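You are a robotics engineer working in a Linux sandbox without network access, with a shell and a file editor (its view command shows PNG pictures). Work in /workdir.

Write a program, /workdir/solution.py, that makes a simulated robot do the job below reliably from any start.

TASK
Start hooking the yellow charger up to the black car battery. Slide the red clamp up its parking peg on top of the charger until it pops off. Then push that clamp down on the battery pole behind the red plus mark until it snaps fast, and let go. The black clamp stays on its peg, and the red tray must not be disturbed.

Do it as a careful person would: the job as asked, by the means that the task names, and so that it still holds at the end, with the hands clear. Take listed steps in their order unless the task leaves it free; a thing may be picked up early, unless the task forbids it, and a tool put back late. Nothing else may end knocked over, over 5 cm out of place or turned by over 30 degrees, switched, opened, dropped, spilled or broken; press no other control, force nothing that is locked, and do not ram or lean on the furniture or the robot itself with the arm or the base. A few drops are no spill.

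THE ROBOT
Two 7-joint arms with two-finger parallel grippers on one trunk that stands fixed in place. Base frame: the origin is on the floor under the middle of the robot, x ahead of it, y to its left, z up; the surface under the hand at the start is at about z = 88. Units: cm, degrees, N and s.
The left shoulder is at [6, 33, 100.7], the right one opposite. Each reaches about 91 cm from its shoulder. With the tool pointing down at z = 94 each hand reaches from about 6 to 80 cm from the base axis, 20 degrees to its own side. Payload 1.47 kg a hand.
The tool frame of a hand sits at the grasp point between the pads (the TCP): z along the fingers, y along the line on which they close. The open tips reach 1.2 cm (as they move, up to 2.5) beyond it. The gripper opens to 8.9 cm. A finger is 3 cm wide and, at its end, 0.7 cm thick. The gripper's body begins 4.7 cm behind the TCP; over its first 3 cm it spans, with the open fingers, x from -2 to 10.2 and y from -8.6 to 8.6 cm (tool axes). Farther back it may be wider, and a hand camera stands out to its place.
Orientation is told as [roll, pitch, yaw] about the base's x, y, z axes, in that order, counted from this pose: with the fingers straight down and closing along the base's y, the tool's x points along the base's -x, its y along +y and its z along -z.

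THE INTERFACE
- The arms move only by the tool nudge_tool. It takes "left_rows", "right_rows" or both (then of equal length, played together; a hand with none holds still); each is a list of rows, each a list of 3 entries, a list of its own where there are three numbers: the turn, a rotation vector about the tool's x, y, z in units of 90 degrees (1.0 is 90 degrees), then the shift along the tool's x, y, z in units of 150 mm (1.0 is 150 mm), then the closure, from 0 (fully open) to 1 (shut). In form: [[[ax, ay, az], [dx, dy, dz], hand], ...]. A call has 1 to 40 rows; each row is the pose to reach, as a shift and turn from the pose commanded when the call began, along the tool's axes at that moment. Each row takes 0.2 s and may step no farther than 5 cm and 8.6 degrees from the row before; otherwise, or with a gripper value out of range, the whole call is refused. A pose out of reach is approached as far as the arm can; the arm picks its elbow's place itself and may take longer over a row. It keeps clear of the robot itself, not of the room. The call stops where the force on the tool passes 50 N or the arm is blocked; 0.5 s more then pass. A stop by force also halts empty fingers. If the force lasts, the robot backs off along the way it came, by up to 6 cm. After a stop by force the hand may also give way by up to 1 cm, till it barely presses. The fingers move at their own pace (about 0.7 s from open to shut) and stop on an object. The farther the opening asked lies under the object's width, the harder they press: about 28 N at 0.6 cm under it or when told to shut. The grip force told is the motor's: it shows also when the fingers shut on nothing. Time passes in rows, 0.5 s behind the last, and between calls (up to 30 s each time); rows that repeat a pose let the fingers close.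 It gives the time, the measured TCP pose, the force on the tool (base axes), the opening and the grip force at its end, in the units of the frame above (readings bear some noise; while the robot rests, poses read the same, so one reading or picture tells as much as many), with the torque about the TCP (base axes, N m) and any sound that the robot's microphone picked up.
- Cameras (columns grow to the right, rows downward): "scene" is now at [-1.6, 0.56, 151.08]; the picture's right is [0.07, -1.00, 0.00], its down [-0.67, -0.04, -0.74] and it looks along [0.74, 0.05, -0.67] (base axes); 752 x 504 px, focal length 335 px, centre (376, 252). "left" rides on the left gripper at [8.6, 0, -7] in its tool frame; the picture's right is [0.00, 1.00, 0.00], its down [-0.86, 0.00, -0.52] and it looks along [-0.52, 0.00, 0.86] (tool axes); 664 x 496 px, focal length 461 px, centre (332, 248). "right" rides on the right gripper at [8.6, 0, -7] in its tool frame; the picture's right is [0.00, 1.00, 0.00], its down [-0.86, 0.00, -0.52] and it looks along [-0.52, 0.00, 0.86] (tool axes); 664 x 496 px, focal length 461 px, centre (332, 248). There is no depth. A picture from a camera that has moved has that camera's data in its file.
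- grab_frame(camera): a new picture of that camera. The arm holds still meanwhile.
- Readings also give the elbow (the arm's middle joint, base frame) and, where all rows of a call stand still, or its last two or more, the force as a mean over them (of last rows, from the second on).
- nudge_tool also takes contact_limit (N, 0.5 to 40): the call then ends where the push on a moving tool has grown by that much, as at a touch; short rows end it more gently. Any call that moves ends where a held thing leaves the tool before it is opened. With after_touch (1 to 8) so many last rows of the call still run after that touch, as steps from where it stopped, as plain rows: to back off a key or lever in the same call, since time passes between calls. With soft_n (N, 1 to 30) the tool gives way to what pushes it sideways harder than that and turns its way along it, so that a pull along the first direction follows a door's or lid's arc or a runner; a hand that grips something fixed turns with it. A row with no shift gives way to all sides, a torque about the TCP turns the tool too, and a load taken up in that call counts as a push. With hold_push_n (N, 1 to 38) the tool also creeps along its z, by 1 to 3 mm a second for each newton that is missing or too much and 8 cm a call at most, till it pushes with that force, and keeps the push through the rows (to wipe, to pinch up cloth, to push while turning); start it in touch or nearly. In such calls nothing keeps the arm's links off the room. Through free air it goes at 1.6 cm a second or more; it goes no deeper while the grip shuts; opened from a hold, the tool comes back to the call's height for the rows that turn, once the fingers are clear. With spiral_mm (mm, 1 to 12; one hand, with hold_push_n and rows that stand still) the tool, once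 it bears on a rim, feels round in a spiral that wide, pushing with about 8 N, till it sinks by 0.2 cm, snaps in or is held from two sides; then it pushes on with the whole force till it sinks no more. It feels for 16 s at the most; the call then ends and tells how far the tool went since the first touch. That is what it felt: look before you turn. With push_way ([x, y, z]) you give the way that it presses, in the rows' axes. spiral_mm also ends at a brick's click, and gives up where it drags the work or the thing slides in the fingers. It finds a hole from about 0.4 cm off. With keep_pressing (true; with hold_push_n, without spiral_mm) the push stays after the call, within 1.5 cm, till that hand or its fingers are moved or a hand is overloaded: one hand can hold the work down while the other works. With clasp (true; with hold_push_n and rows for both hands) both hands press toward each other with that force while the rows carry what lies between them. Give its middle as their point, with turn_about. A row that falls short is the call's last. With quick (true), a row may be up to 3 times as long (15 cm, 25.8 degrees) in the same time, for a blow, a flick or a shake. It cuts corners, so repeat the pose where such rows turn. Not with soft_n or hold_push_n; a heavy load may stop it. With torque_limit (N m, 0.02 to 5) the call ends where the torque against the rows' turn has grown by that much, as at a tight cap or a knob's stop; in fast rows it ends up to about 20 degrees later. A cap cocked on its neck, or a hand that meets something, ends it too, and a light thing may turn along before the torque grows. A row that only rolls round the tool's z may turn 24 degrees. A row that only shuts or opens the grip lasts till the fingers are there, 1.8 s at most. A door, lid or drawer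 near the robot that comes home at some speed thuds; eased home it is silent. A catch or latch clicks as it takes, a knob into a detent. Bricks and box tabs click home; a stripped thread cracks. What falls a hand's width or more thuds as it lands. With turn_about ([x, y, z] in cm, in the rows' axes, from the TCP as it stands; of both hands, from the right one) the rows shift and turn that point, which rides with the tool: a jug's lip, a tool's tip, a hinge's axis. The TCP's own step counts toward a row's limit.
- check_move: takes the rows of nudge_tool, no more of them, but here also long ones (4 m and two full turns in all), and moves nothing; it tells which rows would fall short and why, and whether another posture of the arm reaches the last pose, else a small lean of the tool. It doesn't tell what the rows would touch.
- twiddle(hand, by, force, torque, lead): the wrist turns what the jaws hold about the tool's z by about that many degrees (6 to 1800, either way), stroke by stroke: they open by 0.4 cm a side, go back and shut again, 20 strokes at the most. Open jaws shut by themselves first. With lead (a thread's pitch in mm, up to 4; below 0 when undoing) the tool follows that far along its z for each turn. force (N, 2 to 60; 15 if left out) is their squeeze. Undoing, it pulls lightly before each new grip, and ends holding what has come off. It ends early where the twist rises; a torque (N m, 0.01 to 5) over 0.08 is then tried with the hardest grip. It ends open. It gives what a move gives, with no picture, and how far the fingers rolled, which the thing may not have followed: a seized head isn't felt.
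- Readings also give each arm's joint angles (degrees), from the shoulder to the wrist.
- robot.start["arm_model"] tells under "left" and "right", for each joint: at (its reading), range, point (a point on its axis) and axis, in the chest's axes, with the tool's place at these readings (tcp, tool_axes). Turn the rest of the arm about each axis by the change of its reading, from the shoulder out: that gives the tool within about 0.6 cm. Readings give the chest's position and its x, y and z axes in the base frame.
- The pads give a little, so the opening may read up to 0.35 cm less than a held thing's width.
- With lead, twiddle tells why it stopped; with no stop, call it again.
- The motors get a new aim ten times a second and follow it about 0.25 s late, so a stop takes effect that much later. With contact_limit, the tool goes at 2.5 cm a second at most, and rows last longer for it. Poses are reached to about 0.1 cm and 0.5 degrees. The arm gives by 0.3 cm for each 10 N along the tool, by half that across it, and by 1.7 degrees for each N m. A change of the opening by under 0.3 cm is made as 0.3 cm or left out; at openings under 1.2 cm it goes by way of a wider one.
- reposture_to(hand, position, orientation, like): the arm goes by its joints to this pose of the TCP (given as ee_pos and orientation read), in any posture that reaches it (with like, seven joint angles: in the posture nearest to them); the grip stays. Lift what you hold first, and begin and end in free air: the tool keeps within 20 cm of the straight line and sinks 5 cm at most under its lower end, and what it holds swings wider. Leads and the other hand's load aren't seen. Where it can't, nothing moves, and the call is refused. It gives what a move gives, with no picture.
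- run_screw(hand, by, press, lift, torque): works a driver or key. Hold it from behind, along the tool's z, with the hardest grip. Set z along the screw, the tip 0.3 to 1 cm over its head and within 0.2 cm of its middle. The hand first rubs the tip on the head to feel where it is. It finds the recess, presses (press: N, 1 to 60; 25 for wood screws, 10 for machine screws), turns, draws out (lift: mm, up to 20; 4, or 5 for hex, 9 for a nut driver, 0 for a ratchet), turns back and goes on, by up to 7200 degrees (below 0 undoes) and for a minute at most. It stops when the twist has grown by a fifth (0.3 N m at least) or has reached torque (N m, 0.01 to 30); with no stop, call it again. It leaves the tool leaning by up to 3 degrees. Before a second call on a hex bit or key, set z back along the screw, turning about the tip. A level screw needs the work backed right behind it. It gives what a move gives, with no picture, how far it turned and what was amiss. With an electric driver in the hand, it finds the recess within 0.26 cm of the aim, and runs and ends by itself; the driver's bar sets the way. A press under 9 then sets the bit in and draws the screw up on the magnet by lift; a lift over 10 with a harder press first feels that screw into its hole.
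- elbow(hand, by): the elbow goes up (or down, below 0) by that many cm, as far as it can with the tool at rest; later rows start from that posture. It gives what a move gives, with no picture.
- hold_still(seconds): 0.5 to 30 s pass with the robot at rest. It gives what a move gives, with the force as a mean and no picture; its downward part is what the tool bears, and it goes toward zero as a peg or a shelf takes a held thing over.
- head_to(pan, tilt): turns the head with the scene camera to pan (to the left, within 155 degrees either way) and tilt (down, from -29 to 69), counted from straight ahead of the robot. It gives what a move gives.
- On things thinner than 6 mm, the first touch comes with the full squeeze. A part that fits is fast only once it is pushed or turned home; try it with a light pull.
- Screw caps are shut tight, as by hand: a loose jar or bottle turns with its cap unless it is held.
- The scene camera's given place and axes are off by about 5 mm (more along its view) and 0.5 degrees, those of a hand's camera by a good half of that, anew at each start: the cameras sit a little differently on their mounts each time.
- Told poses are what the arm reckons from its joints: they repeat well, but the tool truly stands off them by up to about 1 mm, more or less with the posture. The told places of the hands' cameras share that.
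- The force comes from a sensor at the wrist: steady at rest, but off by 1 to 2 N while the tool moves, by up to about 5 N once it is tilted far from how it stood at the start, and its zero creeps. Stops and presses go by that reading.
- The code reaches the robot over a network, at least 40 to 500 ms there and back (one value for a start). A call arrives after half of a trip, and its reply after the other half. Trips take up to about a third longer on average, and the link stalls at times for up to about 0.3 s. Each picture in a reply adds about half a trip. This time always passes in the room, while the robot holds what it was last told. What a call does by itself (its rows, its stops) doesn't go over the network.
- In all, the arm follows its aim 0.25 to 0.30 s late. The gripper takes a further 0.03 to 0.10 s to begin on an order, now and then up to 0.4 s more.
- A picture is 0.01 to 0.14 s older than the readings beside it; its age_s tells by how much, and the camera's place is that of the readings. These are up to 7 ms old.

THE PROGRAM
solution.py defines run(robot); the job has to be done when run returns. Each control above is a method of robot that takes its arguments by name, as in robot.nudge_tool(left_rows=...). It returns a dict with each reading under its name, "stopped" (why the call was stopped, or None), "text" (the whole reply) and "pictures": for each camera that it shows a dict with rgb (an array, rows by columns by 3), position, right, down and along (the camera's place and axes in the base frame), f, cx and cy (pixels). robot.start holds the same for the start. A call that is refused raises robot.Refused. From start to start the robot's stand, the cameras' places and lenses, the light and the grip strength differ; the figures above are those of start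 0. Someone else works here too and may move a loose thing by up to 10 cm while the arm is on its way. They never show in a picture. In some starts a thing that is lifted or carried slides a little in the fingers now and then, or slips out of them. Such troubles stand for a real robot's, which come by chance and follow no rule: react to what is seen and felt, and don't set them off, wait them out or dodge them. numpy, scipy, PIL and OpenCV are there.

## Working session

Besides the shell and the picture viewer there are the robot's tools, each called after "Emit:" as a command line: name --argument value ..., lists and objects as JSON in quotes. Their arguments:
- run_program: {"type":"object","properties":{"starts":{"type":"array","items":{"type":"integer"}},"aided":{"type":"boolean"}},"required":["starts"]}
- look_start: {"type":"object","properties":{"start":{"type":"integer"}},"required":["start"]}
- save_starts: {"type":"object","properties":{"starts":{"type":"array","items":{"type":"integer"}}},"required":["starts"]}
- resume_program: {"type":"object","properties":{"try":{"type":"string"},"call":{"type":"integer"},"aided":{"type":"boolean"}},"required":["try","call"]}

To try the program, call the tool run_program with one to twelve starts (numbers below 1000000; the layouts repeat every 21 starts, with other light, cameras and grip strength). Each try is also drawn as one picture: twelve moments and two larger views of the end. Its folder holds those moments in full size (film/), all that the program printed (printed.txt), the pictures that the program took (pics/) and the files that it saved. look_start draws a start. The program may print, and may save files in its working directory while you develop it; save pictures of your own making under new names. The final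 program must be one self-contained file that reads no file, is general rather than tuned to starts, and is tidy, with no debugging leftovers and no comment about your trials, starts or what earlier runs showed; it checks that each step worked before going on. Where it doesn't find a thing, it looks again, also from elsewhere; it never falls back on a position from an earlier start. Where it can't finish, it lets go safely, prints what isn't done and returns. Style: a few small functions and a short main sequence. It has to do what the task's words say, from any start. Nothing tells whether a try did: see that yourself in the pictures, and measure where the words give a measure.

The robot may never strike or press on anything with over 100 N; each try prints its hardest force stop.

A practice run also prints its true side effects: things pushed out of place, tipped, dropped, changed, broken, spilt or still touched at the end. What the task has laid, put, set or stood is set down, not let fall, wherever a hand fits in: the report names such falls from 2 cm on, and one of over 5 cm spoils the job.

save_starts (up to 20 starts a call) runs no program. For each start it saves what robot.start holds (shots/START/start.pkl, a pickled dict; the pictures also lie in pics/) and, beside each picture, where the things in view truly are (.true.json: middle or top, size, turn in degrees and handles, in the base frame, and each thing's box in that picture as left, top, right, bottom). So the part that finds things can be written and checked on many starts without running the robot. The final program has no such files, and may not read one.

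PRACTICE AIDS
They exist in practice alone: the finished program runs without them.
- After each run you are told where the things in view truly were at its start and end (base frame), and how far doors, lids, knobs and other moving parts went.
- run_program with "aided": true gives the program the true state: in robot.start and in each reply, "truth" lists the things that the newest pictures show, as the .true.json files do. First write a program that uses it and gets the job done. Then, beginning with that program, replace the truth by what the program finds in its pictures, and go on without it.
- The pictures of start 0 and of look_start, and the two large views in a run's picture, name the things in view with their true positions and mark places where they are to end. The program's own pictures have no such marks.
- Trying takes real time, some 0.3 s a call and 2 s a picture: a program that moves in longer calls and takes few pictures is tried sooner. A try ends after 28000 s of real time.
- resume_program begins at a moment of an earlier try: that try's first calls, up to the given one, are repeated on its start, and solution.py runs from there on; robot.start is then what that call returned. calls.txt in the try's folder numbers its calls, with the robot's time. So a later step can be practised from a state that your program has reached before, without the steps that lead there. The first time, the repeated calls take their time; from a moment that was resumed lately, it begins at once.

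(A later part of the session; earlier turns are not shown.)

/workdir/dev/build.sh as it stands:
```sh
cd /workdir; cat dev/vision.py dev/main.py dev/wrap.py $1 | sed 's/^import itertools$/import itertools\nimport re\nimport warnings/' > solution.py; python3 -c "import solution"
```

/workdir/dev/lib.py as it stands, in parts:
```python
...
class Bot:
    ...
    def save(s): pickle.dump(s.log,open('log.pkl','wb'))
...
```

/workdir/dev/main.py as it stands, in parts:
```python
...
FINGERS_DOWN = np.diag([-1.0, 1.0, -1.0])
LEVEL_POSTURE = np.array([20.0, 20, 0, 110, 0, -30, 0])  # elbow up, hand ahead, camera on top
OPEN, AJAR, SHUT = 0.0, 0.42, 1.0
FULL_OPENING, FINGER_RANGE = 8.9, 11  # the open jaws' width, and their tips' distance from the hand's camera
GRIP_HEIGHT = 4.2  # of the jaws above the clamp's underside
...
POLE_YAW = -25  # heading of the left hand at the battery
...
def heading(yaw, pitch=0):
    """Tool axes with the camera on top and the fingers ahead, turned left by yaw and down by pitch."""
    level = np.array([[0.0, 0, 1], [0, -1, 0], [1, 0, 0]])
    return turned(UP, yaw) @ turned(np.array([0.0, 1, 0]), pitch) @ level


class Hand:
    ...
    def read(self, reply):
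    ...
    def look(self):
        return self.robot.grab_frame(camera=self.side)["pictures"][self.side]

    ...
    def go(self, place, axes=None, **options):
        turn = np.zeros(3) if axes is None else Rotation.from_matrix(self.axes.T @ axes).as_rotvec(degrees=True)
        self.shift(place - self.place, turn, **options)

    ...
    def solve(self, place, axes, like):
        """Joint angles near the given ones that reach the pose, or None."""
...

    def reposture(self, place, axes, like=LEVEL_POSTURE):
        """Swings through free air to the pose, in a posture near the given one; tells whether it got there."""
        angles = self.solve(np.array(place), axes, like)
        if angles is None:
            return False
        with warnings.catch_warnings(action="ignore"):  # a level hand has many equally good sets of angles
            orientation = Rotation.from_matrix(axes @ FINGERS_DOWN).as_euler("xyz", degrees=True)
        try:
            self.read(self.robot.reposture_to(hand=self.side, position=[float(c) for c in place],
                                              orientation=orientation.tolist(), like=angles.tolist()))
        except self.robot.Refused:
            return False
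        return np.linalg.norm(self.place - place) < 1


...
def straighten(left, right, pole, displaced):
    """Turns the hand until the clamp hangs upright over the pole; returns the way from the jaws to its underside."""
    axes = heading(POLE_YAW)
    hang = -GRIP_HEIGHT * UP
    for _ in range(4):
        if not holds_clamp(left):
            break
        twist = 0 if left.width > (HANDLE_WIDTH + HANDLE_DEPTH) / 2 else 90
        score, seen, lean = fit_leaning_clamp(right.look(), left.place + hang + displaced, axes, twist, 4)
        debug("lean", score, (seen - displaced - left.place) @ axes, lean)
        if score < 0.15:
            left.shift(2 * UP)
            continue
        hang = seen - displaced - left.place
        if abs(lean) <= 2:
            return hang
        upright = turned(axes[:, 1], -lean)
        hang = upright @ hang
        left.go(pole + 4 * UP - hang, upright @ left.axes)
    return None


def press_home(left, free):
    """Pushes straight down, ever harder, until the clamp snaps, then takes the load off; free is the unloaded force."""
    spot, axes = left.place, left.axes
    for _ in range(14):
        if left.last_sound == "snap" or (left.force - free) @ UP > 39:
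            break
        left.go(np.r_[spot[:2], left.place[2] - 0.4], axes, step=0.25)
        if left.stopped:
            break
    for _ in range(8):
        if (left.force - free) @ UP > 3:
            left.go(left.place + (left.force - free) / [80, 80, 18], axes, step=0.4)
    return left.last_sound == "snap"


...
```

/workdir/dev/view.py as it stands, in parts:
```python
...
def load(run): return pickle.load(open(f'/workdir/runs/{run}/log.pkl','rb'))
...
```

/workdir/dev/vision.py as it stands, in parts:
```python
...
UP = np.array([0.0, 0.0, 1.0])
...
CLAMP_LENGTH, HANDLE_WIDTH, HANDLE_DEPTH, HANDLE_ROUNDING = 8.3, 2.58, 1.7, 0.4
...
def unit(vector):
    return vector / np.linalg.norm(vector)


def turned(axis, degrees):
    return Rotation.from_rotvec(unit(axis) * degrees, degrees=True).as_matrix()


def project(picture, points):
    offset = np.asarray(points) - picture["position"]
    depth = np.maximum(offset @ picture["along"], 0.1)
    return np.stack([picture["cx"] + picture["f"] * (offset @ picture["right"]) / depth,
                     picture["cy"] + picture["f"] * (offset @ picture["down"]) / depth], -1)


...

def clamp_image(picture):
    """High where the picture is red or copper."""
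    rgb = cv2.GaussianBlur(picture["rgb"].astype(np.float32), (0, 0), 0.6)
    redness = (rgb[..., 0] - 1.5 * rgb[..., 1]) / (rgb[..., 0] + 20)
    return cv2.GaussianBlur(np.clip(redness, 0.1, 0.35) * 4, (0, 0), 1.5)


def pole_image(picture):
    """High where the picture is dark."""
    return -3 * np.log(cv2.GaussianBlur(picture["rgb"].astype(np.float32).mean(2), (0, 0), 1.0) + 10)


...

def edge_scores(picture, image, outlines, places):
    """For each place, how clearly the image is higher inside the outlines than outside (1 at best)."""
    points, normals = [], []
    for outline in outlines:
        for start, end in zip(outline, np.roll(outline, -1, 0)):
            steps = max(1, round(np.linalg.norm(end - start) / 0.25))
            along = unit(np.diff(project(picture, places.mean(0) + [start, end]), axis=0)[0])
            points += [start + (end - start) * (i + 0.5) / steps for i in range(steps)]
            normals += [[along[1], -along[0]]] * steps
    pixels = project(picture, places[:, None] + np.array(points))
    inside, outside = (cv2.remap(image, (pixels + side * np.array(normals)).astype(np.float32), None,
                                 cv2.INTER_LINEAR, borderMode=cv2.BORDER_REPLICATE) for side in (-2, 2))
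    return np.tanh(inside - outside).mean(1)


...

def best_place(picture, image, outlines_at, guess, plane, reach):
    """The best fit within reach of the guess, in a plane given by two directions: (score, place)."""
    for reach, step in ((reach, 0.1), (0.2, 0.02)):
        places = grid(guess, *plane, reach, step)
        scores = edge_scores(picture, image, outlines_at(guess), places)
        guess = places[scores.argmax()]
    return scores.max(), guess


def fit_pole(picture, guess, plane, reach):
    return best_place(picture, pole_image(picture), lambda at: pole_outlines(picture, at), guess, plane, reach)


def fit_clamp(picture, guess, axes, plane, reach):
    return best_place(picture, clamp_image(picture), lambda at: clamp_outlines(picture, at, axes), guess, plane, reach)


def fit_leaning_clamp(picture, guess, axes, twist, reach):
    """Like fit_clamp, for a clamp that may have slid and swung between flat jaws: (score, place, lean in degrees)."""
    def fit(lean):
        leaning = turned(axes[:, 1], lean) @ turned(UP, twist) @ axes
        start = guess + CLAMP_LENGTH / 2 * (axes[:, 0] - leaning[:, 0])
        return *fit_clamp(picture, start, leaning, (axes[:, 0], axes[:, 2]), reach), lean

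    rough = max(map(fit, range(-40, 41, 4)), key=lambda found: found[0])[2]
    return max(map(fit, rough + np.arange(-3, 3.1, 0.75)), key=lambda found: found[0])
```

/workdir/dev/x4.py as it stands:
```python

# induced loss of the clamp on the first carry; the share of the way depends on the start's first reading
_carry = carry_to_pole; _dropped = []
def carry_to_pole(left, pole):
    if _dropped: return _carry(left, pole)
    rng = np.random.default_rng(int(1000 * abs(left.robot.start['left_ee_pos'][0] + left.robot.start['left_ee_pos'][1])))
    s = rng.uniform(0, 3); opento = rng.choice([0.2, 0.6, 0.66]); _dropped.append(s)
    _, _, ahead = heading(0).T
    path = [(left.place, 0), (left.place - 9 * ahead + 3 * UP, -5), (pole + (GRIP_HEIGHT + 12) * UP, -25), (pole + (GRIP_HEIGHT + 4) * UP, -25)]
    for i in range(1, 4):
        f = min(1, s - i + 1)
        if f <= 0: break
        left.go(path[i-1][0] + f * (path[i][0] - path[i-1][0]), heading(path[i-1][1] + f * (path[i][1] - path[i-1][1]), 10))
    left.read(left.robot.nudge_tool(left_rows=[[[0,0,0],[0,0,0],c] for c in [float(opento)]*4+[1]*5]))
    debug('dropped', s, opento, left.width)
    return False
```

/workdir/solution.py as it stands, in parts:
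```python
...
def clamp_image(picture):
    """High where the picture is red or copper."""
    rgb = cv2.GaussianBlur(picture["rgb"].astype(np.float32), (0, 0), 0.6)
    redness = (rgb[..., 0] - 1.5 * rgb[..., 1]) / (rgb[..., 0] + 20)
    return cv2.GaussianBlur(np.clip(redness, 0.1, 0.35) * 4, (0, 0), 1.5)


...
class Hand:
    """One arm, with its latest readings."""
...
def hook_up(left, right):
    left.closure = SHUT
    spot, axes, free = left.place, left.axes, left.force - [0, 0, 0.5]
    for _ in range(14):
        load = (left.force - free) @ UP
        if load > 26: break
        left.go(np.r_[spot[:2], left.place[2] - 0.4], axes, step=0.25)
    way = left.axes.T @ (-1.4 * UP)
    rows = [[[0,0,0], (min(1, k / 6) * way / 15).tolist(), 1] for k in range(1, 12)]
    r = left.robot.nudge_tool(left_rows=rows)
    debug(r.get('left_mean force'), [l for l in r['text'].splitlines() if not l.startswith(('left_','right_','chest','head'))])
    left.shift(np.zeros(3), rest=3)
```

```bash
cd /workdir && cat dev/view.py; python3 dev/view.py 4 0.7 right:straighten 039_start20 035_start9; grep '^#' runs/039_start20/log.txt
```

```text
import sys,pickle,numpy as np
from PIL import Image, ImageDraw
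def load(run): return pickle.load(open(f'/workdir/runs/{run}/log.pkl','rb'))
def sheet(items,out,cols,scale):
    ims=[(n,Image.fromarray(a)) for n,a in items]
    w=int(max(i.width for _,i in ims)*scale); h=int(max(i.height for _,i in ims)*scale)
    M=Image.new('RGB',(w*cols,h*((len(ims)+cols-1)//cols)))
    for k,(n,i) in enumerate(ims):
        i=i.resize((int(i.width*scale),int(i.height*scale)),Image.LANCZOS)
        ImageDraw.Draw(i).text((4,4),n,fill=(255,0,255)); M.paste(i,((k%cols)*w,(k//cols)*h))
    M.save(out)
if __name__=='__main__':
    cols,scale,sel=int(sys.argv[1]),float(sys.argv[2]),sys.argv[3].split(',')
    it=[]
    for run in sys.argv[4:]:
        for e in load(run):
            if e[0]!='truth' and f'{e[1]}:{e[0]}' in sel: it.append((f'{run} {e[0]}',e[2]['rgb']))
    sheet(it,'/tmp/a.png',cols,scale)
# squint -0.07 -0.13
# collar [ 79.93  17.13 108.67] mark [ 65.01 -19.05 104.78] pole [ 68.57 -16.05 106.68] squint -0.13 displaced [ 0.04 -0.02  0.3 ]
# dropped 0.74 0.66 0.0
# squint -0.07 0.03
# collar [ 76.86  21.49 106.49] mark [ 64.97 -18.99 104.86] pole [ 68.67 -15.91 106.6 ] squint 0.03 displaced [ 0.04 -0.02  0.44]
# lean 0.2 [-6.21  0.    0.69] 40.0
# lean 0.18 [-5.99 -0.   -1.96] -20.0
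# lean 0.17 [-7.54  0.   -0.08] 16.75
# lean 0.21 [-6.03  0.   -1.76] -17.5
# squint -0.07 -0.09
# collar [ 81.5   24.16 106.63] mark [ 64.98 -18.99 104.84] pole [ 68.54 -16.01 106.73] squint -0.09 displaced [ 0.11 -0.05  0.34]
# lean 0.31 [-5.  -0.  -0.5] 0.0
# touch [ 0.32  0.04 -0.03]
# stands 0.39 [ 0.44  0.   -0.02]
```

View /tmp/a.png

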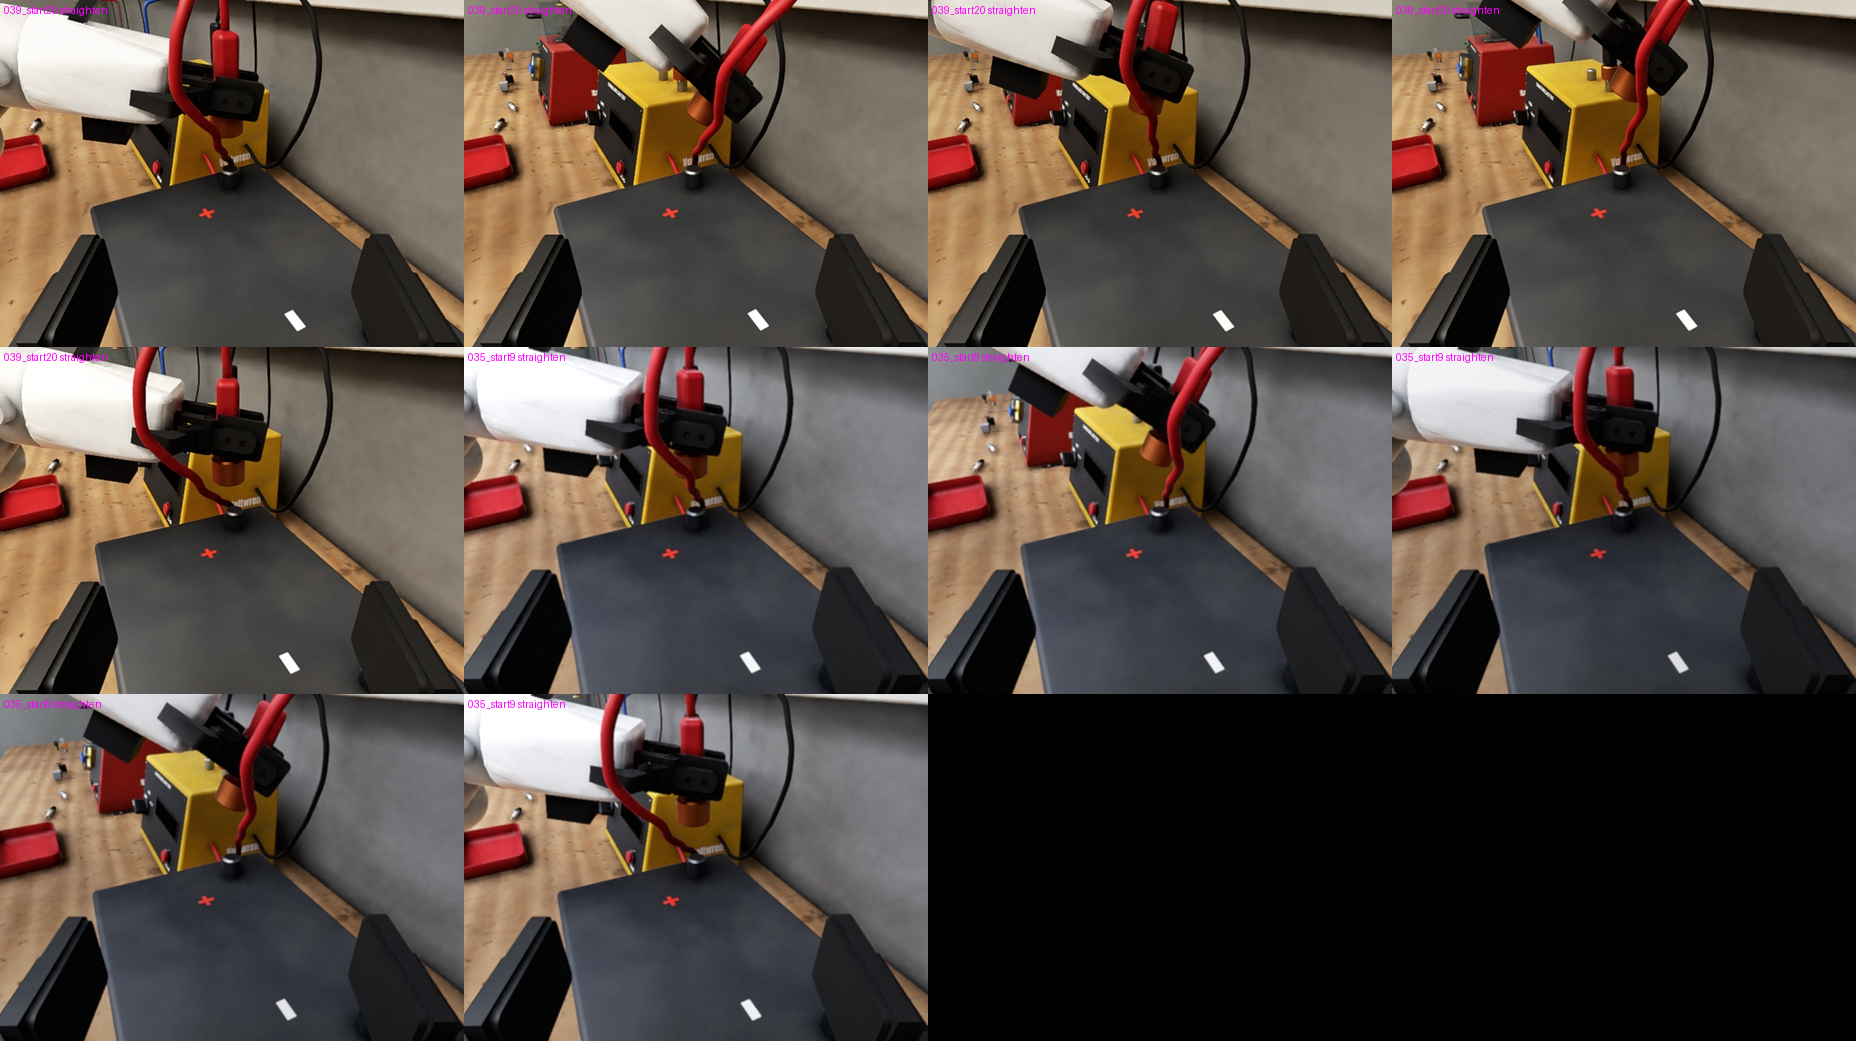

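```bash
cd /workdir && sh dev/build.sh && cat > dev/t7.py <<'E'
import sys,glob,pickle; sys.path.insert(0,'.')
import numpy as np, cv2
from solution import *
from PIL import Image
def copper_image(picture):
    rgb = cv2.GaussianBlur(picture["rgb"].astype(np.float32), (0, 0), 0.6)
    redness = (rgb[..., 0] - 1.5 * rgb[..., 1]) / (rgb[..., 0] + 20)
    warmth = (rgb[..., 1] - rgb[..., 2]) / (rgb[..., 0] + 20)
    return cv2.GaussianBlur(np.minimum(np.clip(redness, 0.1, 0.35) * 4-0.4, np.clip(warmth, 0.05, 0.2) /0.15-1/3), (0, 0), 1.5)
ims=[]
for d in ['039_start20','035_start9','033_start57','033_start58','033_start59','033_start60','024_start45','024_start46','024_start47','024_start48','024_start49','024_start50']:
    L=pickle.load(open('runs/'+d+'/log.pkl','rb'))
    es=[e for e in L if e[0]=='straighten']
    if not es: continue
    p=es[0][2]; s=np.s_[0:300,200:440]
    a=p['rgb'][s]; b=np.clip((clamp_image(p)[s]-0.4)*255,0,255); c=np.clip(copper_image(p)[s]*255,0,255)
    ims.append(np.vstack([a,np.dstack([b]*3),np.dstack([c]*3)]).astype(np.uint8))
Image.fromarray(np.hstack(ims)).save('/tmp/a.png')
E
python3 dev/t7.py
```

```text
(no output)
```

View /tmp/a.png

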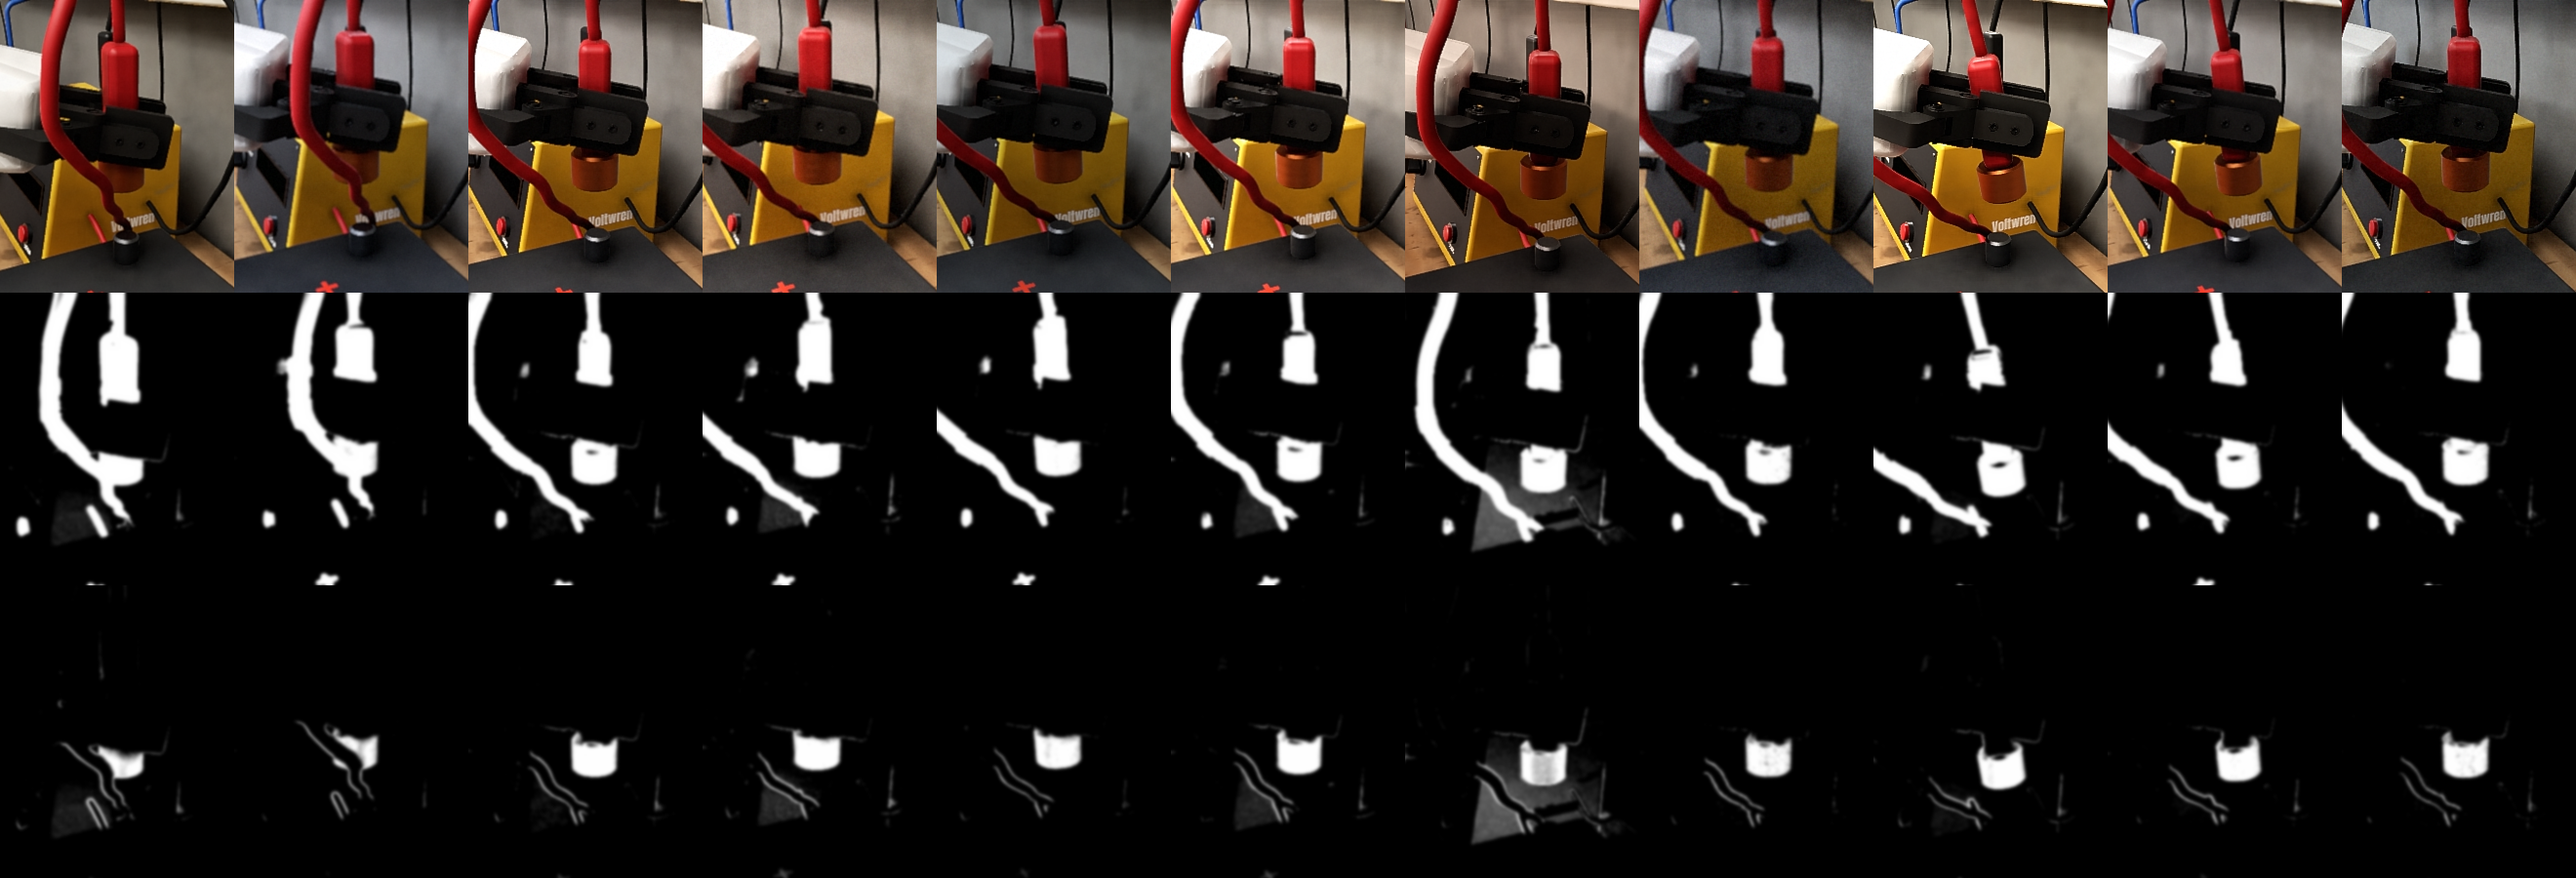

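```bash
cd /workdir && cp dev/vision.py dev/vision_v2.py && cp dev/main.py dev/main_v3.py && cp solution.py dev/sol_old.py && python3 - <<'E'
s=open('dev/vision.py').read()
s=s.replace('''def clamp_image(picture):
    """High where the picture is red or copper."""
    rgb = cv2.GaussianBlur(picture["rgb"].astype(np.float32), (0, 0), 0.6)
    redness = (rgb[..., 0] - 1.5 * rgb[..., 1]) / (rgb[..., 0] + 20)
    return cv2.GaussianBlur(np.clip(redness, 0.1, 0.35) * 4, (0, 0), 1.5)
''','''def clamp_images(picture):
    """One image that is high where the picture is copper, and one that is high where it is copper or red."""
    red, green, blue = cv2.split(cv2.GaussianBlur(picture["rgb"].astype(np.float32), (0, 0), 0.6))
    reddish = np.clip(((red - 1.5 * green) / (red + 20) - 0.1) / 0.25, 0, 1)
    warm = np.clip(((green - blue) / (red + 20) - 0.05) / 0.15, 0, 1)
    return [cv2.GaussianBlur(image, (0, 0), 1.5) for image in (np.minimum(reddish, warm), reddish)]
''')
s=s.replace('''def edge_scores(picture, image, outlines, places):
    """For each place, how clearly the image is higher inside the outlines than outside (1 at best)."""
    points, normals = [], []
    for outline in outlines:
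        for start, end in zip(outline, np.roll(outline, -1, 0)):
            steps = max(1, round(np.linalg.norm(end - start) / 0.25))
            along = unit(np.diff(project(picture, places.mean(0) + [start, end]), axis=0)[0])
            points += [start + (end - start) * (i + 0.5) / steps for i in range(steps)]
            normals += [[along[1], -along[0]]] * steps
''','''def edge_scores(picture, image, outline, places):
    """For each place and each bit of the outline, how clearly the image is higher inside than outside (1 at best)."""
    points, normals = [], []
    for start, end in zip(outline, np.roll(outline, -1, 0)):
        steps = max(1, round(np.linalg.norm(end - start) / 0.25))
        along = unit(np.diff(project(picture, places.mean(0) + [start, end]), axis=0)[0])
        points += [start + (end - start) * (i + 0.5) / steps for i in range(steps)]
        normals += [[along[1], -along[0]]] * steps
''')
s=s.replace("return np.tanh(inside - outside).mean(1)","return np.tanh(inside - outside)")
s=s.replace("def best_place(picture, image, outlines_at","def best_place(picture, images, outlines_at")
s=s.replace('''        scores = edge_scores(picture, image, outlines_at(guess), places)
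''','''        scores = np.hstack([edge_scores(picture, *part, places) for part in zip(images, outlines_at(guess))]).mean(1)
''')
s=s.replace("best_place(picture, pole_image(picture),","best_place(picture, [pole_image(picture)],")
s=s.replace("best_place(picture, clamp_image(picture),","best_place(picture, clamp_images(picture),")
open('dev/vision.py','w').write(s)
E
sh dev/build.sh; cat > dev/t8.py <<'E'
import sys,glob,pickle; sys.path.insert(0,'.'); sys.path.insert(0,'dev')
import numpy as np
import solution as N, sol_old as O
from solution import heading, POLE_YAW, GRIP_HEIGHT, UP, turned, CLAMP_LENGTH
from multiprocessing import Pool
axes=heading(POLE_YAW)
def land(M,p,place):
    guess=place-GRIP_HEIGHT*UP; sc=[]
    for lean in range(-40,41,4):
        leaning = turned(axes[:, 1], lean) @ axes
        start = guess + CLAMP_LENGTH / 2 * (axes[:, 0] - leaning[:, 0])
        s,at=M.fit_clamp(p,start,leaning,(axes[:,0],axes[:,2]),4)
        sc.append((s,lean,(place-at)@leaning[:,2],(place-at)@leaning[:,0]))
    return np.array(sc)
def job(d):
    out=[]
    try: L=pickle.load(open(d+'/log.pkl','rb'))
    except Exception: return out
    for k,e in enumerate([e for e in L if e[0]=='straighten']):
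        out.append((d[5:],k,land(N,e[2],np.array(e[3]['left_ee_pos']))))
    return out
if __name__=='__main__':
    ds=sorted(glob.glob('runs/016_*')+glob.glob('runs/024_*')+glob.glob('runs/03[34589]_*'))
    with Pool(2) as P: R=sum(P.map(job,ds),[])
    pickle.dump(R,open('/tmp/t8.pkl','wb'))
    old={(d,k):sc for d,k,sc in pickle.load(open('/tmp/t6.pkl','rb'))}
    np.set_printoptions(precision=2,suppress=True,linewidth=200)
    def two(sc):
        b=sc[sc[:,0].argmax()]; o=sc[np.abs(sc[:,1]-b[1])>12]; return b,o[o[:,0].argmax()]
    for d,k,sc in R:
        b,w=two(sc); ob,ow=two(old[d,k])
        print(d,k,'new',b,w[:2],'old',ob,ow[:2], '!!' if abs(b[1]-ob[1])>4 else '')
E
time python3 dev/t8.py
```

```text
016_start33 0 new [0.31 0.   0.24 4.68] [  0.14 -16.  ] old [0.32 0.   0.24 4.7 ] [  0.15 -16.  ] 
016_start34 0 new [0.32 0.   0.2  4.52] [  0.14 -16.  ] old [0.34 0.   0.2  4.54] [  0.15 -16.  ] 
016_start35 0 new [0.26 0.   0.54 4.12] [  0.12 -40.  ] old [0.27 0.   0.54 4.12] [  0.13 -32.  ] 
016_start36 0 new [0.25 0.   0.5  4.48] [ 0.12 16.  ] old [0.26 0.   0.5  4.48] [  0.13 -32.  ] 
016_start37 0 new [ 0.3   0.   -0.08  4.84] [  0.14 -16.  ] old [ 0.31  0.   -0.08  4.86] [  0.16 -16.  ] 
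016_start38 0 new [0.25 0.   0.48 4.18] [  0.14 -16.  ] old [0.26 0.   0.48 4.2 ] [  0.13 -32.  ] 
016_start39 0 new [0.23 8.   0.36 4.98] [ 0.14 -8.  ] old [0.25 8.   0.45 5.33] [ 0.14 24.  ] 
016_start39 1 new [0.31 0.   0.42 5.24] [ 0.13 16.  ] old [0.33 0.   0.42 5.24] [ 0.14 16.  ] 
016_start40 0 new [ 0.3   0.   -0.1   4.34] [  0.15 -16.  ] old [ 0.32  0.   -0.1   4.36] [  0.15 -16.  ] 
016_start41 0 new [0.25 0.   0.54 3.84] [ 0.13 16.  ] old [0.26 0.   0.54 4.44] [ 0.13 16.  ] 
016_start42 0 new [ 0.26  0.   -0.04  4.6 ] [ 0.13 28.  ] old [ 0.27  0.   -0.06  4.86] [ 0.14 28.  ] 
016_start43 0 new [ 0.28  0.   -0.04  3.82] [  0.13 -16.  ] old [ 0.29  0.   -0.04  3.86] [  0.14 -16.  ] 
016_start44 0 new [ 0.29  0.   -0.44  4.04] [  0.13 -16.  ] old [ 0.3   0.   -0.44  4.04] [  0.14 -16.  ] 
024_start45 0 new [ 0.28  0.   -0.66  4.84] [  0.14 -20.  ] old [ 0.31  0.   -0.66  4.86] [  0.14 -16.  ] 
024_start46 0 new [0.26 0.   0.04 4.44] [  0.13 -16.  ] old [0.27 0.   0.04 4.5 ] [  0.15 -16.  ] 
024_start47 0 new [0.25 8.   0.58 5.39] [ 0.14 24.  ] old [0.28 8.   0.56 4.99] [ 0.17 32.  ] 
024_start47 1 new [0.3  0.   0.54 5.34] [ 0.14 20.  ] old [0.31 0.   0.54 5.34] [ 0.13 16.  ] 
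024_start49 0 new [0.27 4.   0.15 4.87] [  0.13 -16.  ] old [0.29 4.   0.15 4.85] [  0.15 -16.  ] 
024_start49 1 new [0.29 0.   0.18 4.94] [ 0.13 16.  ] old [0.31 0.   0.18 4.9 ] [  0.14 -20.  ] 
024_start50 0 new [0.27 0.   0.44 4.38] [  0.14 -16.  ] old [0.29 0.   0.44 4.44] [  0.14 -16.  ] 
024_start51 0 new [0.25 0.   0.44 4.38] [ 0.13 28.  ] old [0.26 0.   0.44 4.38] [ 0.13 28.  ] 
024_start52 0 new [0.31 0.   0.68 4.32] [ 0.15 16.  ] old [0.32 0.   0.68 4.32] [  0.15 -16.  ] 
024_start53 0 new [0.28 0.   0.16 4.66] [  0.13 -16.  ] old [0.29 0.   0.16 4.66] [  0.14 -16.  ] 
024_start54 0 new [0.26 0.   0.48 4.56] [  0.14 -16.  ] old [0.3  0.   0.48 4.56] [  0.16 -20.  ] 
024_start55 0 new [0.28 4.   1.06 4.97] [  0.14 -12.  ] old [0.29 4.   1.08 4.99] [ 0.14 20.  ] 
024_start55 1 new [0.3  0.   1.08 5.08] [  0.15 -16.  ] old [0.31 0.   1.08 5.08] [ 0.13 24.  ] 
024_start56 0 new [0.3  0.   0.38 4.3 ] [  0.13 -16.  ] old [0.3  0.   0.38 4.3 ] [  0.14 -16.  ] 
033_start48 0 new [0.28 0.   0.24 4.72] [  0.14 -16.  ] old [0.31 0.   0.24 4.76] [  0.15 -24.  ] 
033_start57 0 new [0.29 0.   0.18 4.56] [  0.14 -16.  ] old [0.29 0.   0.16 4.58] [  0.15 -16.  ] 
033_start58 0 new [0.26 0.   0.9  4.  ] [  0.14 -16.  ] old [0.26 0.   0.9  4.  ] [  0.14 -16.  ] 
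033_start59 0 new [0.21 4.   0.55 3.98] [  0.13 -28.  ] old [0.22 4.   0.55 3.98] [  0.14 -32.  ] 
033_start59 1 new [0.26 0.   0.52 3.62] [  0.12 -24.  ] old [0.26 0.   0.52 3.98] [  0.14 -36.  ] 
033_start60 0 new [ 0.31  0.   -0.08  4.54] [  0.16 -16.  ] old [ 0.33  0.   -0.08  4.56] [ 0.15 16.  ] 
033_start61 0 new [0.26 4.   0.51 5.09] [  0.16 -12.  ] old [0.29 4.   0.51 5.09] [  0.16 -20.  ] 
034_start0 0 new [0.26 0.   0.56 4.22] [  0.15 -16.  ] old [0.28 0.   0.56 4.22] [  0.14 -40.  ] 
034_start1 0 new [0.25 0.   1.32 3.82] [  0.14 -16.  ] old [0.26 0.   1.32 3.84] [  0.17 -32.  ] 
034_start3 0 new [0.26 0.   0.58 4.1 ] [  0.15 -16.  ] old [0.28 0.   0.56 4.1 ] [  0.13 -40.  ] 
034_start5 0 new [0.28 0.   0.32 4.24] [  0.15 -16.  ] old [0.29 0.   0.32 4.26] [  0.15 -16.  ] 
035_start10 0 new [0.23 0.   0.8  3.82] [  0.15 -16.  ] old [0.25 0.   0.8  3.98] [  0.13 -40.  ] 
035_start2 0 new [0.24 8.   0.48 7.97] [ 0.11 24.  ] old [0.28 8.   0.48 8.01] [ 0.15 -8.  ] 
035_start2 1 new [0.24 0.   0.56 8.08] [  0.1 -16. ] old [0.25 0.   0.54 8.1 ] [ 0.13 16.  ] 
035_start2 2 new [0.25 0.   0.58 8.4 ] [ 0.11 16.  ] old [0.24 0.   0.58 8.3 ] [  0.12 -16.  ] 
035_start4 0 new [0.25 4.   0.36 4.19] [  0.15 -12.  ] old [0.27 4.   0.36 4.19] [  0.16 -12.  ] 
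035_start7 0 new [0.27 0.   0.68 4.34] [  0.14 -16.  ] old [0.29 0.   0.68 4.34] [  0.17 -32.  ] 
035_start8 0 new [0.27 8.   0.36 5.4 ] [ 0.14 -8.  ] old [0.28 8.   0.36 5.4 ] [ 0.13 28.  ] 
035_start8 1 new [0.25 0.   0.34 5.6 ] [ 0.14 16.  ] old [0.26 0.   0.34 5.62] [ 0.14 16.  ] 
035_start9 0 new [ 0.21 40.    2.69  5.17] [ 0.18 -4.  ] old [ 0.25 40.    2.65  5.23] [ 0.2 -4. ] 
035_start9 1 new [  0.18 -28.     0.36   4.08] [  0.15 -12.  ] old [  0.21 -28.     0.34   4.07] [  0.18 -12.  ] 
035_start9 2 new [ 0.19 40.    2.72  5.12] [0.18 0.  ] old [ 0.22 40.    2.74  5.21] [0.22 0.  ] 
035_start9 3 new [  0.2  -24.     0.46   3.91] [ 0.16 -8.  ] old [  0.24 -24.     0.45   3.88] [ 0.17 -8.  ] 
035_start9 4 new [0.32 0.   0.4  4.1 ] [  0.16 -16.  ] old [0.33 0.   0.4  4.1 ] [ 0.16 16.  ] 
038_start12 0 new [ 0.29  0.   -0.22  4.88] [  0.14 -16.  ] old [ 0.31  0.   -0.22  4.88] [  0.16 -16.  ] 
038_start14 0 new [0.24 0.   1.24 4.1 ] [  0.16 -16.  ] old [0.25 0.   1.24 4.14] [  0.14 -36.  ] 
038_start15 0 new [0.25 0.   0.7  4.6 ] [ 0.13 20.  ] old [0.26 0.   0.7  4.64] [ 0.13 20.  ] 
038_start16 0 new [ 0.26 20.    1.36  7.43] [ 0.11 36.  ] old [ 0.28 20.    1.36  7.43] [ 0.13 36.  ] 
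038_start16 1 new [0.27 0.   1.4  7.42] [  0.12 -16.  ] old [0.28 0.   1.4  7.42] [  0.13 -16.  ] 
038_start17 0 new [0.22 0.   0.18 3.66] [ 0.13 16.  ] old [0.23 0.   0.18 4.2 ] [ 0.13 16.  ] 
038_start18 0 new [0.28 0.   0.8  4.58] [  0.15 -16.  ] old [0.29 0.   0.8  4.6 ] [  0.16 -16.  ] 
039_start11 0 new [0.33 0.   0.68 4.36] [  0.17 -16.  ] old [0.35 0.   0.68 4.36] [  0.16 -16.  ] 
039_start13 0 new [ 0.25 12.   -0.13  6.72] [ 0.14 28.  ] old [ 0.27 16.    0.08  6.76] [0.14 0.  ] 
039_start13 1 new [ 0.22  0.   -0.08  6.62] [ 0.12 16.  ] old [ 0.22  0.   -0.08  6.62] [ 0.12 40.  ] 
039_start16 0 new [ 0.2   4.   -0.38  4.47] [  0.13 -12.  ] old [ 0.21  4.   -0.38  4.49] [  0.14 -12.  ] 
039_start16 1 new [ 0.25  0.   -0.38  3.94] [  0.13 -16.  ] old [ 0.25  0.   -0.38  3.96] [  0.15 -16.  ] 
039_start19 0 new [0.26 0.   1.08 3.62] [ 0.13 16.  ] old [0.26 0.   1.08 3.62] [  0.15 -36.  ] 
039_start20 0 new [ 0.17 40.    3.17  4.82] [ 0.17 -8.  ] old [ 0.2  40.    3.15  4.89] [ 0.18 -8.  ] 
039_start20 1 new [  0.18 -20.    -0.09   5.87] [  0.15 -36.  ] old [  0.19 -32.     0.02   4.01] [ 0.16 -8.  ] !!
039_start20 2 new [ 0.17 16.    2.03  6.74] [  0.16 -12.  ] old [ 0.17 16.    2.04  6.78] [ 0.16 -8.  ] 
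039_start20 3 new [ 0.18  4.   -1.93  1.23] [  0.17 -16.  ] old [  0.2  -16.     0.01   5.85] [0.16 4.  ] !!
039_start20 4 new [0.29 0.   0.38 4.64] [ 0.13 20.  ] old [0.31 0.   0.38 4.66] [  0.16 -16.  ] 
039_start21 0 new [0.27 0.   0.08 4.58] [  0.13 -16.  ] old [0.27 0.   0.08 4.58] [  0.15 -24.  ] 
039_start21 1 new [0.29 0.   0.18 4.6 ] [  0.13 -16.  ] old [0.3  0.   0.18 4.6 ] [  0.14 -16.  ] 
039_start21 2 new [0.3  0.   0.18 4.56] [  0.12 -16.  ] old [0.31 0.   0.18 4.58] [  0.14 -16.  ] 
039_start22 0 new [ 0.24  4.   -0.13  5.09] [  0.14 -12.  ] old [ 0.27  4.   -0.11  5.09] [  0.15 -16.  ] 
039_start22 1 new [ 0.28  0.   -0.12  5.2 ] [  0.14 -16.  ] old [ 0.31  0.   -0.12  5.18] [  0.15 -24.  ] 
039_start23 0 new [0.23 0.   0.2  4.6 ] [  0.12 -16.  ] old [0.24 0.   0.2  4.58] [  0.15 -40.  ] 
039_start24 0 new [ 0.29  4.   -0.08  5.27] [  0.14 -16.  ] old [ 0.32  4.   -0.08  5.29] [  0.15 -16.  ] 
039_start24 1 new [ 0.3   0.   -0.06  5.2 ] [  0.14 -16.  ] old [ 0.32  0.   -0.06  5.2 ] [  0.15 -16.  ] 
039_start6 0 new [0.22 4.   0.25 4.32] [ 0.13 32.  ] old [0.23 4.   0.24 4.38] [  0.16 -12.  ] 
039_start6 1 new [0.27 0.   0.18 4.2 ] [  0.16 -16.  ] old [0.28 0.   0.18 4.24] [  0.17 -16.  ] 
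real	1m12.228s
user	1m42.371s
sys	0m13.364s
```

```bash
cd /workdir && cp dev/vision_v2.py dev/vision.py && python3 - <<'E'
s=open('dev/vision.py').read()
i=s.index('def fit_leaning_clamp')
s=s[:i]+'''def fit_held_clamp(picture, jaws, axes, twist):
    """Like fit_clamp, for a clamp that may have slid and swung between flat jaws: (score, place, lean in degrees)."""
    def fit(lean):
        along, _, across = (turned(axes[:, 1], lean) @ axes).T
        leaning = turned(axes[:, 1], lean) @ turned(UP, twist) @ axes
        score, place = fit_clamp(picture, jaws - 6 * along, leaning, (along, across / 2), 3.4)
        return score - abs(lean) / 1000, place, lean  # a slight lean is likelier than a strong one

    rough = max(map(fit, range(-40, 41, 4)), key=lambda found: found[0])[2]
    return max(map(fit, rough + np.arange(-3, 3.1, 0.75)), key=lambda found: found[0])
'''
open('dev/vision.py','w').write(s)
m=open('dev/main.py').read()
m=m.replace('''    hang = -GRIP_HEIGHT * UP
    for _ in range(4):''','''    for _ in range(4):''')
m=m.replace("fit_leaning_clamp(right.look(), left.place + hang + displaced, axes, twist, 4)","fit_held_clamp(right.look(), left.place + displaced, axes, twist)")
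m=m.replace('''        if left.last_sound == "snap" or (left.force - free) @ UP > 39:
            break
        left.go(np.r_[spot[:2], left.place[2] - 0.4], axes, step=0.25)
''','''        load = (left.force - free) @ UP
        if left.last_sound == "snap" or load > 37:
            break
        stroke = 0.4 if load < 27 else 1.4  # under a heavy load, short strokes stall
        left.go(np.r_[spot[:2], left.place[2] - stroke], axes, step=0.25)
''')
m=m.replace('''LEVEL_POSTURE = np.array([20.0, 20, 0, 110, 0, -30, 0])  # elbow up, hand ahead, camera on top
''','''POSTURES = {"left": np.array([20.0, 20, 0, 110, 0, -30, 0]),  # joint angles that keep the elbows off the bench
            "right": np.array([-20.0, -45, 22, 142, 128, 20, -112])}
''')
m=m.replace('''    def reposture(self, place, axes, like=LEVEL_POSTURE):
        """Swings through free air to the pose, in a posture near the given one; tells whether it got there."""
        angles = self.solve(np.array(place), axes, like)''','''    def reposture(self, place, axes):
        """Swings through free air to the pose, with the elbow up; tells whether it got there."""
        angles = self.solve(np.array(place), axes, POSTURES[self.side])''')
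open('dev/main.py','w').write(m)
E
sh dev/build.sh; cat > dev/t8.py <<'E'
import sys,glob,pickle; sys.path.insert(0,'.'); sys.path.insert(0,'dev')
import numpy as np
import solution as N, sol_old as O
from solution import heading, POLE_YAW, GRIP_HEIGHT, UP, turned, CLAMP_LENGTH
from multiprocessing import Pool
axes=heading(POLE_YAW)
def job(d):
    out=[]
    try: L=pickle.load(open(d+'/log.pkl','rb'))
    except Exception: return out
    for k,e in enumerate([e for e in L if e[0]=='straighten']):
        place=np.array(e[3]['left_ee_pos'])
        n=N.fit_held_clamp(e[2],place,axes,0); o=O.fit_leaning_clamp(e[2],place-GRIP_HEIGHT*UP,axes,0,4)
        out.append((d[5:],k,*[np.r_[s,l,((at-place)@axes)[::2]] for s,at,l in (n,o)]))
    return out
if __name__=='__main__':
    ds=sorted(glob.glob('runs/016_*')+glob.glob('runs/024_*')+glob.glob('runs/03[34589]_*'))
    with Pool(2) as P: R=sum(P.map(job,ds),[])
    np.set_printoptions(precision=2,suppress=True,linewidth=200)
    for d,k,n,o in R:
        if abs(n[1]-o[1])>0.8 or abs(n[3]-o[3])>0.06 or n[0]<0.22: print(d,k,'new',n,'old',o)
    print(len(R))
E
time python3 dev/t8.py
```

```text
016_start33 0 new [ 0.32  0.   -4.7  -0.23] old [ 0.32 -0.75 -4.7  -0.29]
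033_start59 0 new [ 0.23  2.5  -4.02 -0.38] old [ 0.24  3.25 -4.01 -0.32]
033_start61 0 new [ 0.34  1.75 -5.05 -0.34] old [ 0.33  2.5  -5.04 -0.26]
035_start9 0 new [ 0.22 -2.5  -4.06 -0.52] old [ 0.25 40.   -5.71  1.33]
035_start9 1 new [  0.19 -26.5   -3.44  -2.16] old [  0.22 -26.5   -3.44  -2.17]
035_start9 2 new [ 0.23 -0.75 -4.04 -0.37] old [ 0.23 38.5  -5.78  1.12]
039_start16 0 new [ 0.24  5.5  -4.42  0.82] old [ 0.25  6.25 -4.44  0.89]
039_start20 0 new [ 0.15  1.75 -3.71 -0.24] old [ 0.2  40.   -5.77  0.73]
039_start20 1 new [  0.16 -19.25  -5.59  -1.88] old [  0.19 -30.5   -3.49  -2.07]
039_start20 2 new [ 0.15  4.   -5.43 -1.15] old [ 0.17 16.75 -7.08 -0.02]
039_start20 3 new [  0.19 -17.5   -5.6   -1.72] old [  0.21 -17.5   -5.61  -1.73]
039_start22 0 new [ 0.31  5.5  -5.1   0.64] old [ 0.32  6.25 -5.1   0.71]
79
real	2m50.229s
user	4m0.060s
sys	0m43.839s
```

```bash
cd /workdir && ls shots | head -30 | tr '\n' ' '; cat > /tmp/e.py <<'E'
import sys,pickle; sys.path.insert(0,'/workdir')
import numpy as np
from solution import *
class R: pass
r=R(); r.start=pickle.load(open('shots/1/start.pkl','rb'))
h=Hand(r,'right')
print(np.array(r.start['arm_model']['right']['range']).T)
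for p,y in (((50,-26,124),15),((52,-36,122),25),((52,-40,124),-10),((60,-34,114.4),65)):
    print(h.solve(np.array(p),heading(y),POSTURES['right']))
h=Hand(r,'left')
for p,y in [((54, 22, 124), -12), ((54, -3, 122), -32),((54, 4, 122), 0),((54, 34, 128), -10),((48, 14, 130), -30),((52, 24, 130), 20)]:
    print(h.solve(np.array(p),heading(y),POSTURES['left']))
E
python3 /tmp/e.py; sh dev/build.sh dev/x4.py
```

```text
0 1 10 11 12 13 14 15 16 17 18 19 2 20 21 22 3 4 5 6 7 8 9 [[-175. -116. -175.   -3. -175.  -95. -175.]
 [ 175.  118.  175.  181.  175.  178.  175.]]
[ -18.17  -47.19   23.39  142.77  128.13   20.59 -112.34]
[ -22.35  -36.48    2.37  143.17  107.05   48.18 -112.69]
[ -43.29  -44.25   32.34  136.76  141.86   13.45 -120.47]
[ -37.67    8.45    9.68  112.08   87.21   91.97 -120.42]
[ 14.14 -25.92   0.68 150.25   4.91 -34.41  -3.75]
[ 30.54  -2.01  12.14 131.02  16.71 -40.19 -12.48]
[ 40.62   7.72  16.84 114.53  69.58 -63.83 -53.94]
[ 28.6  -36.   -31.   146.1  -18.06 -22.98  -1.05]
[ 37.82 -37.75 -14.4  147.18 -10.51 -20.06   1.12]
[ 31.6  -10.49  10.8  118.02  82.72 -63.06 -70.06]
```

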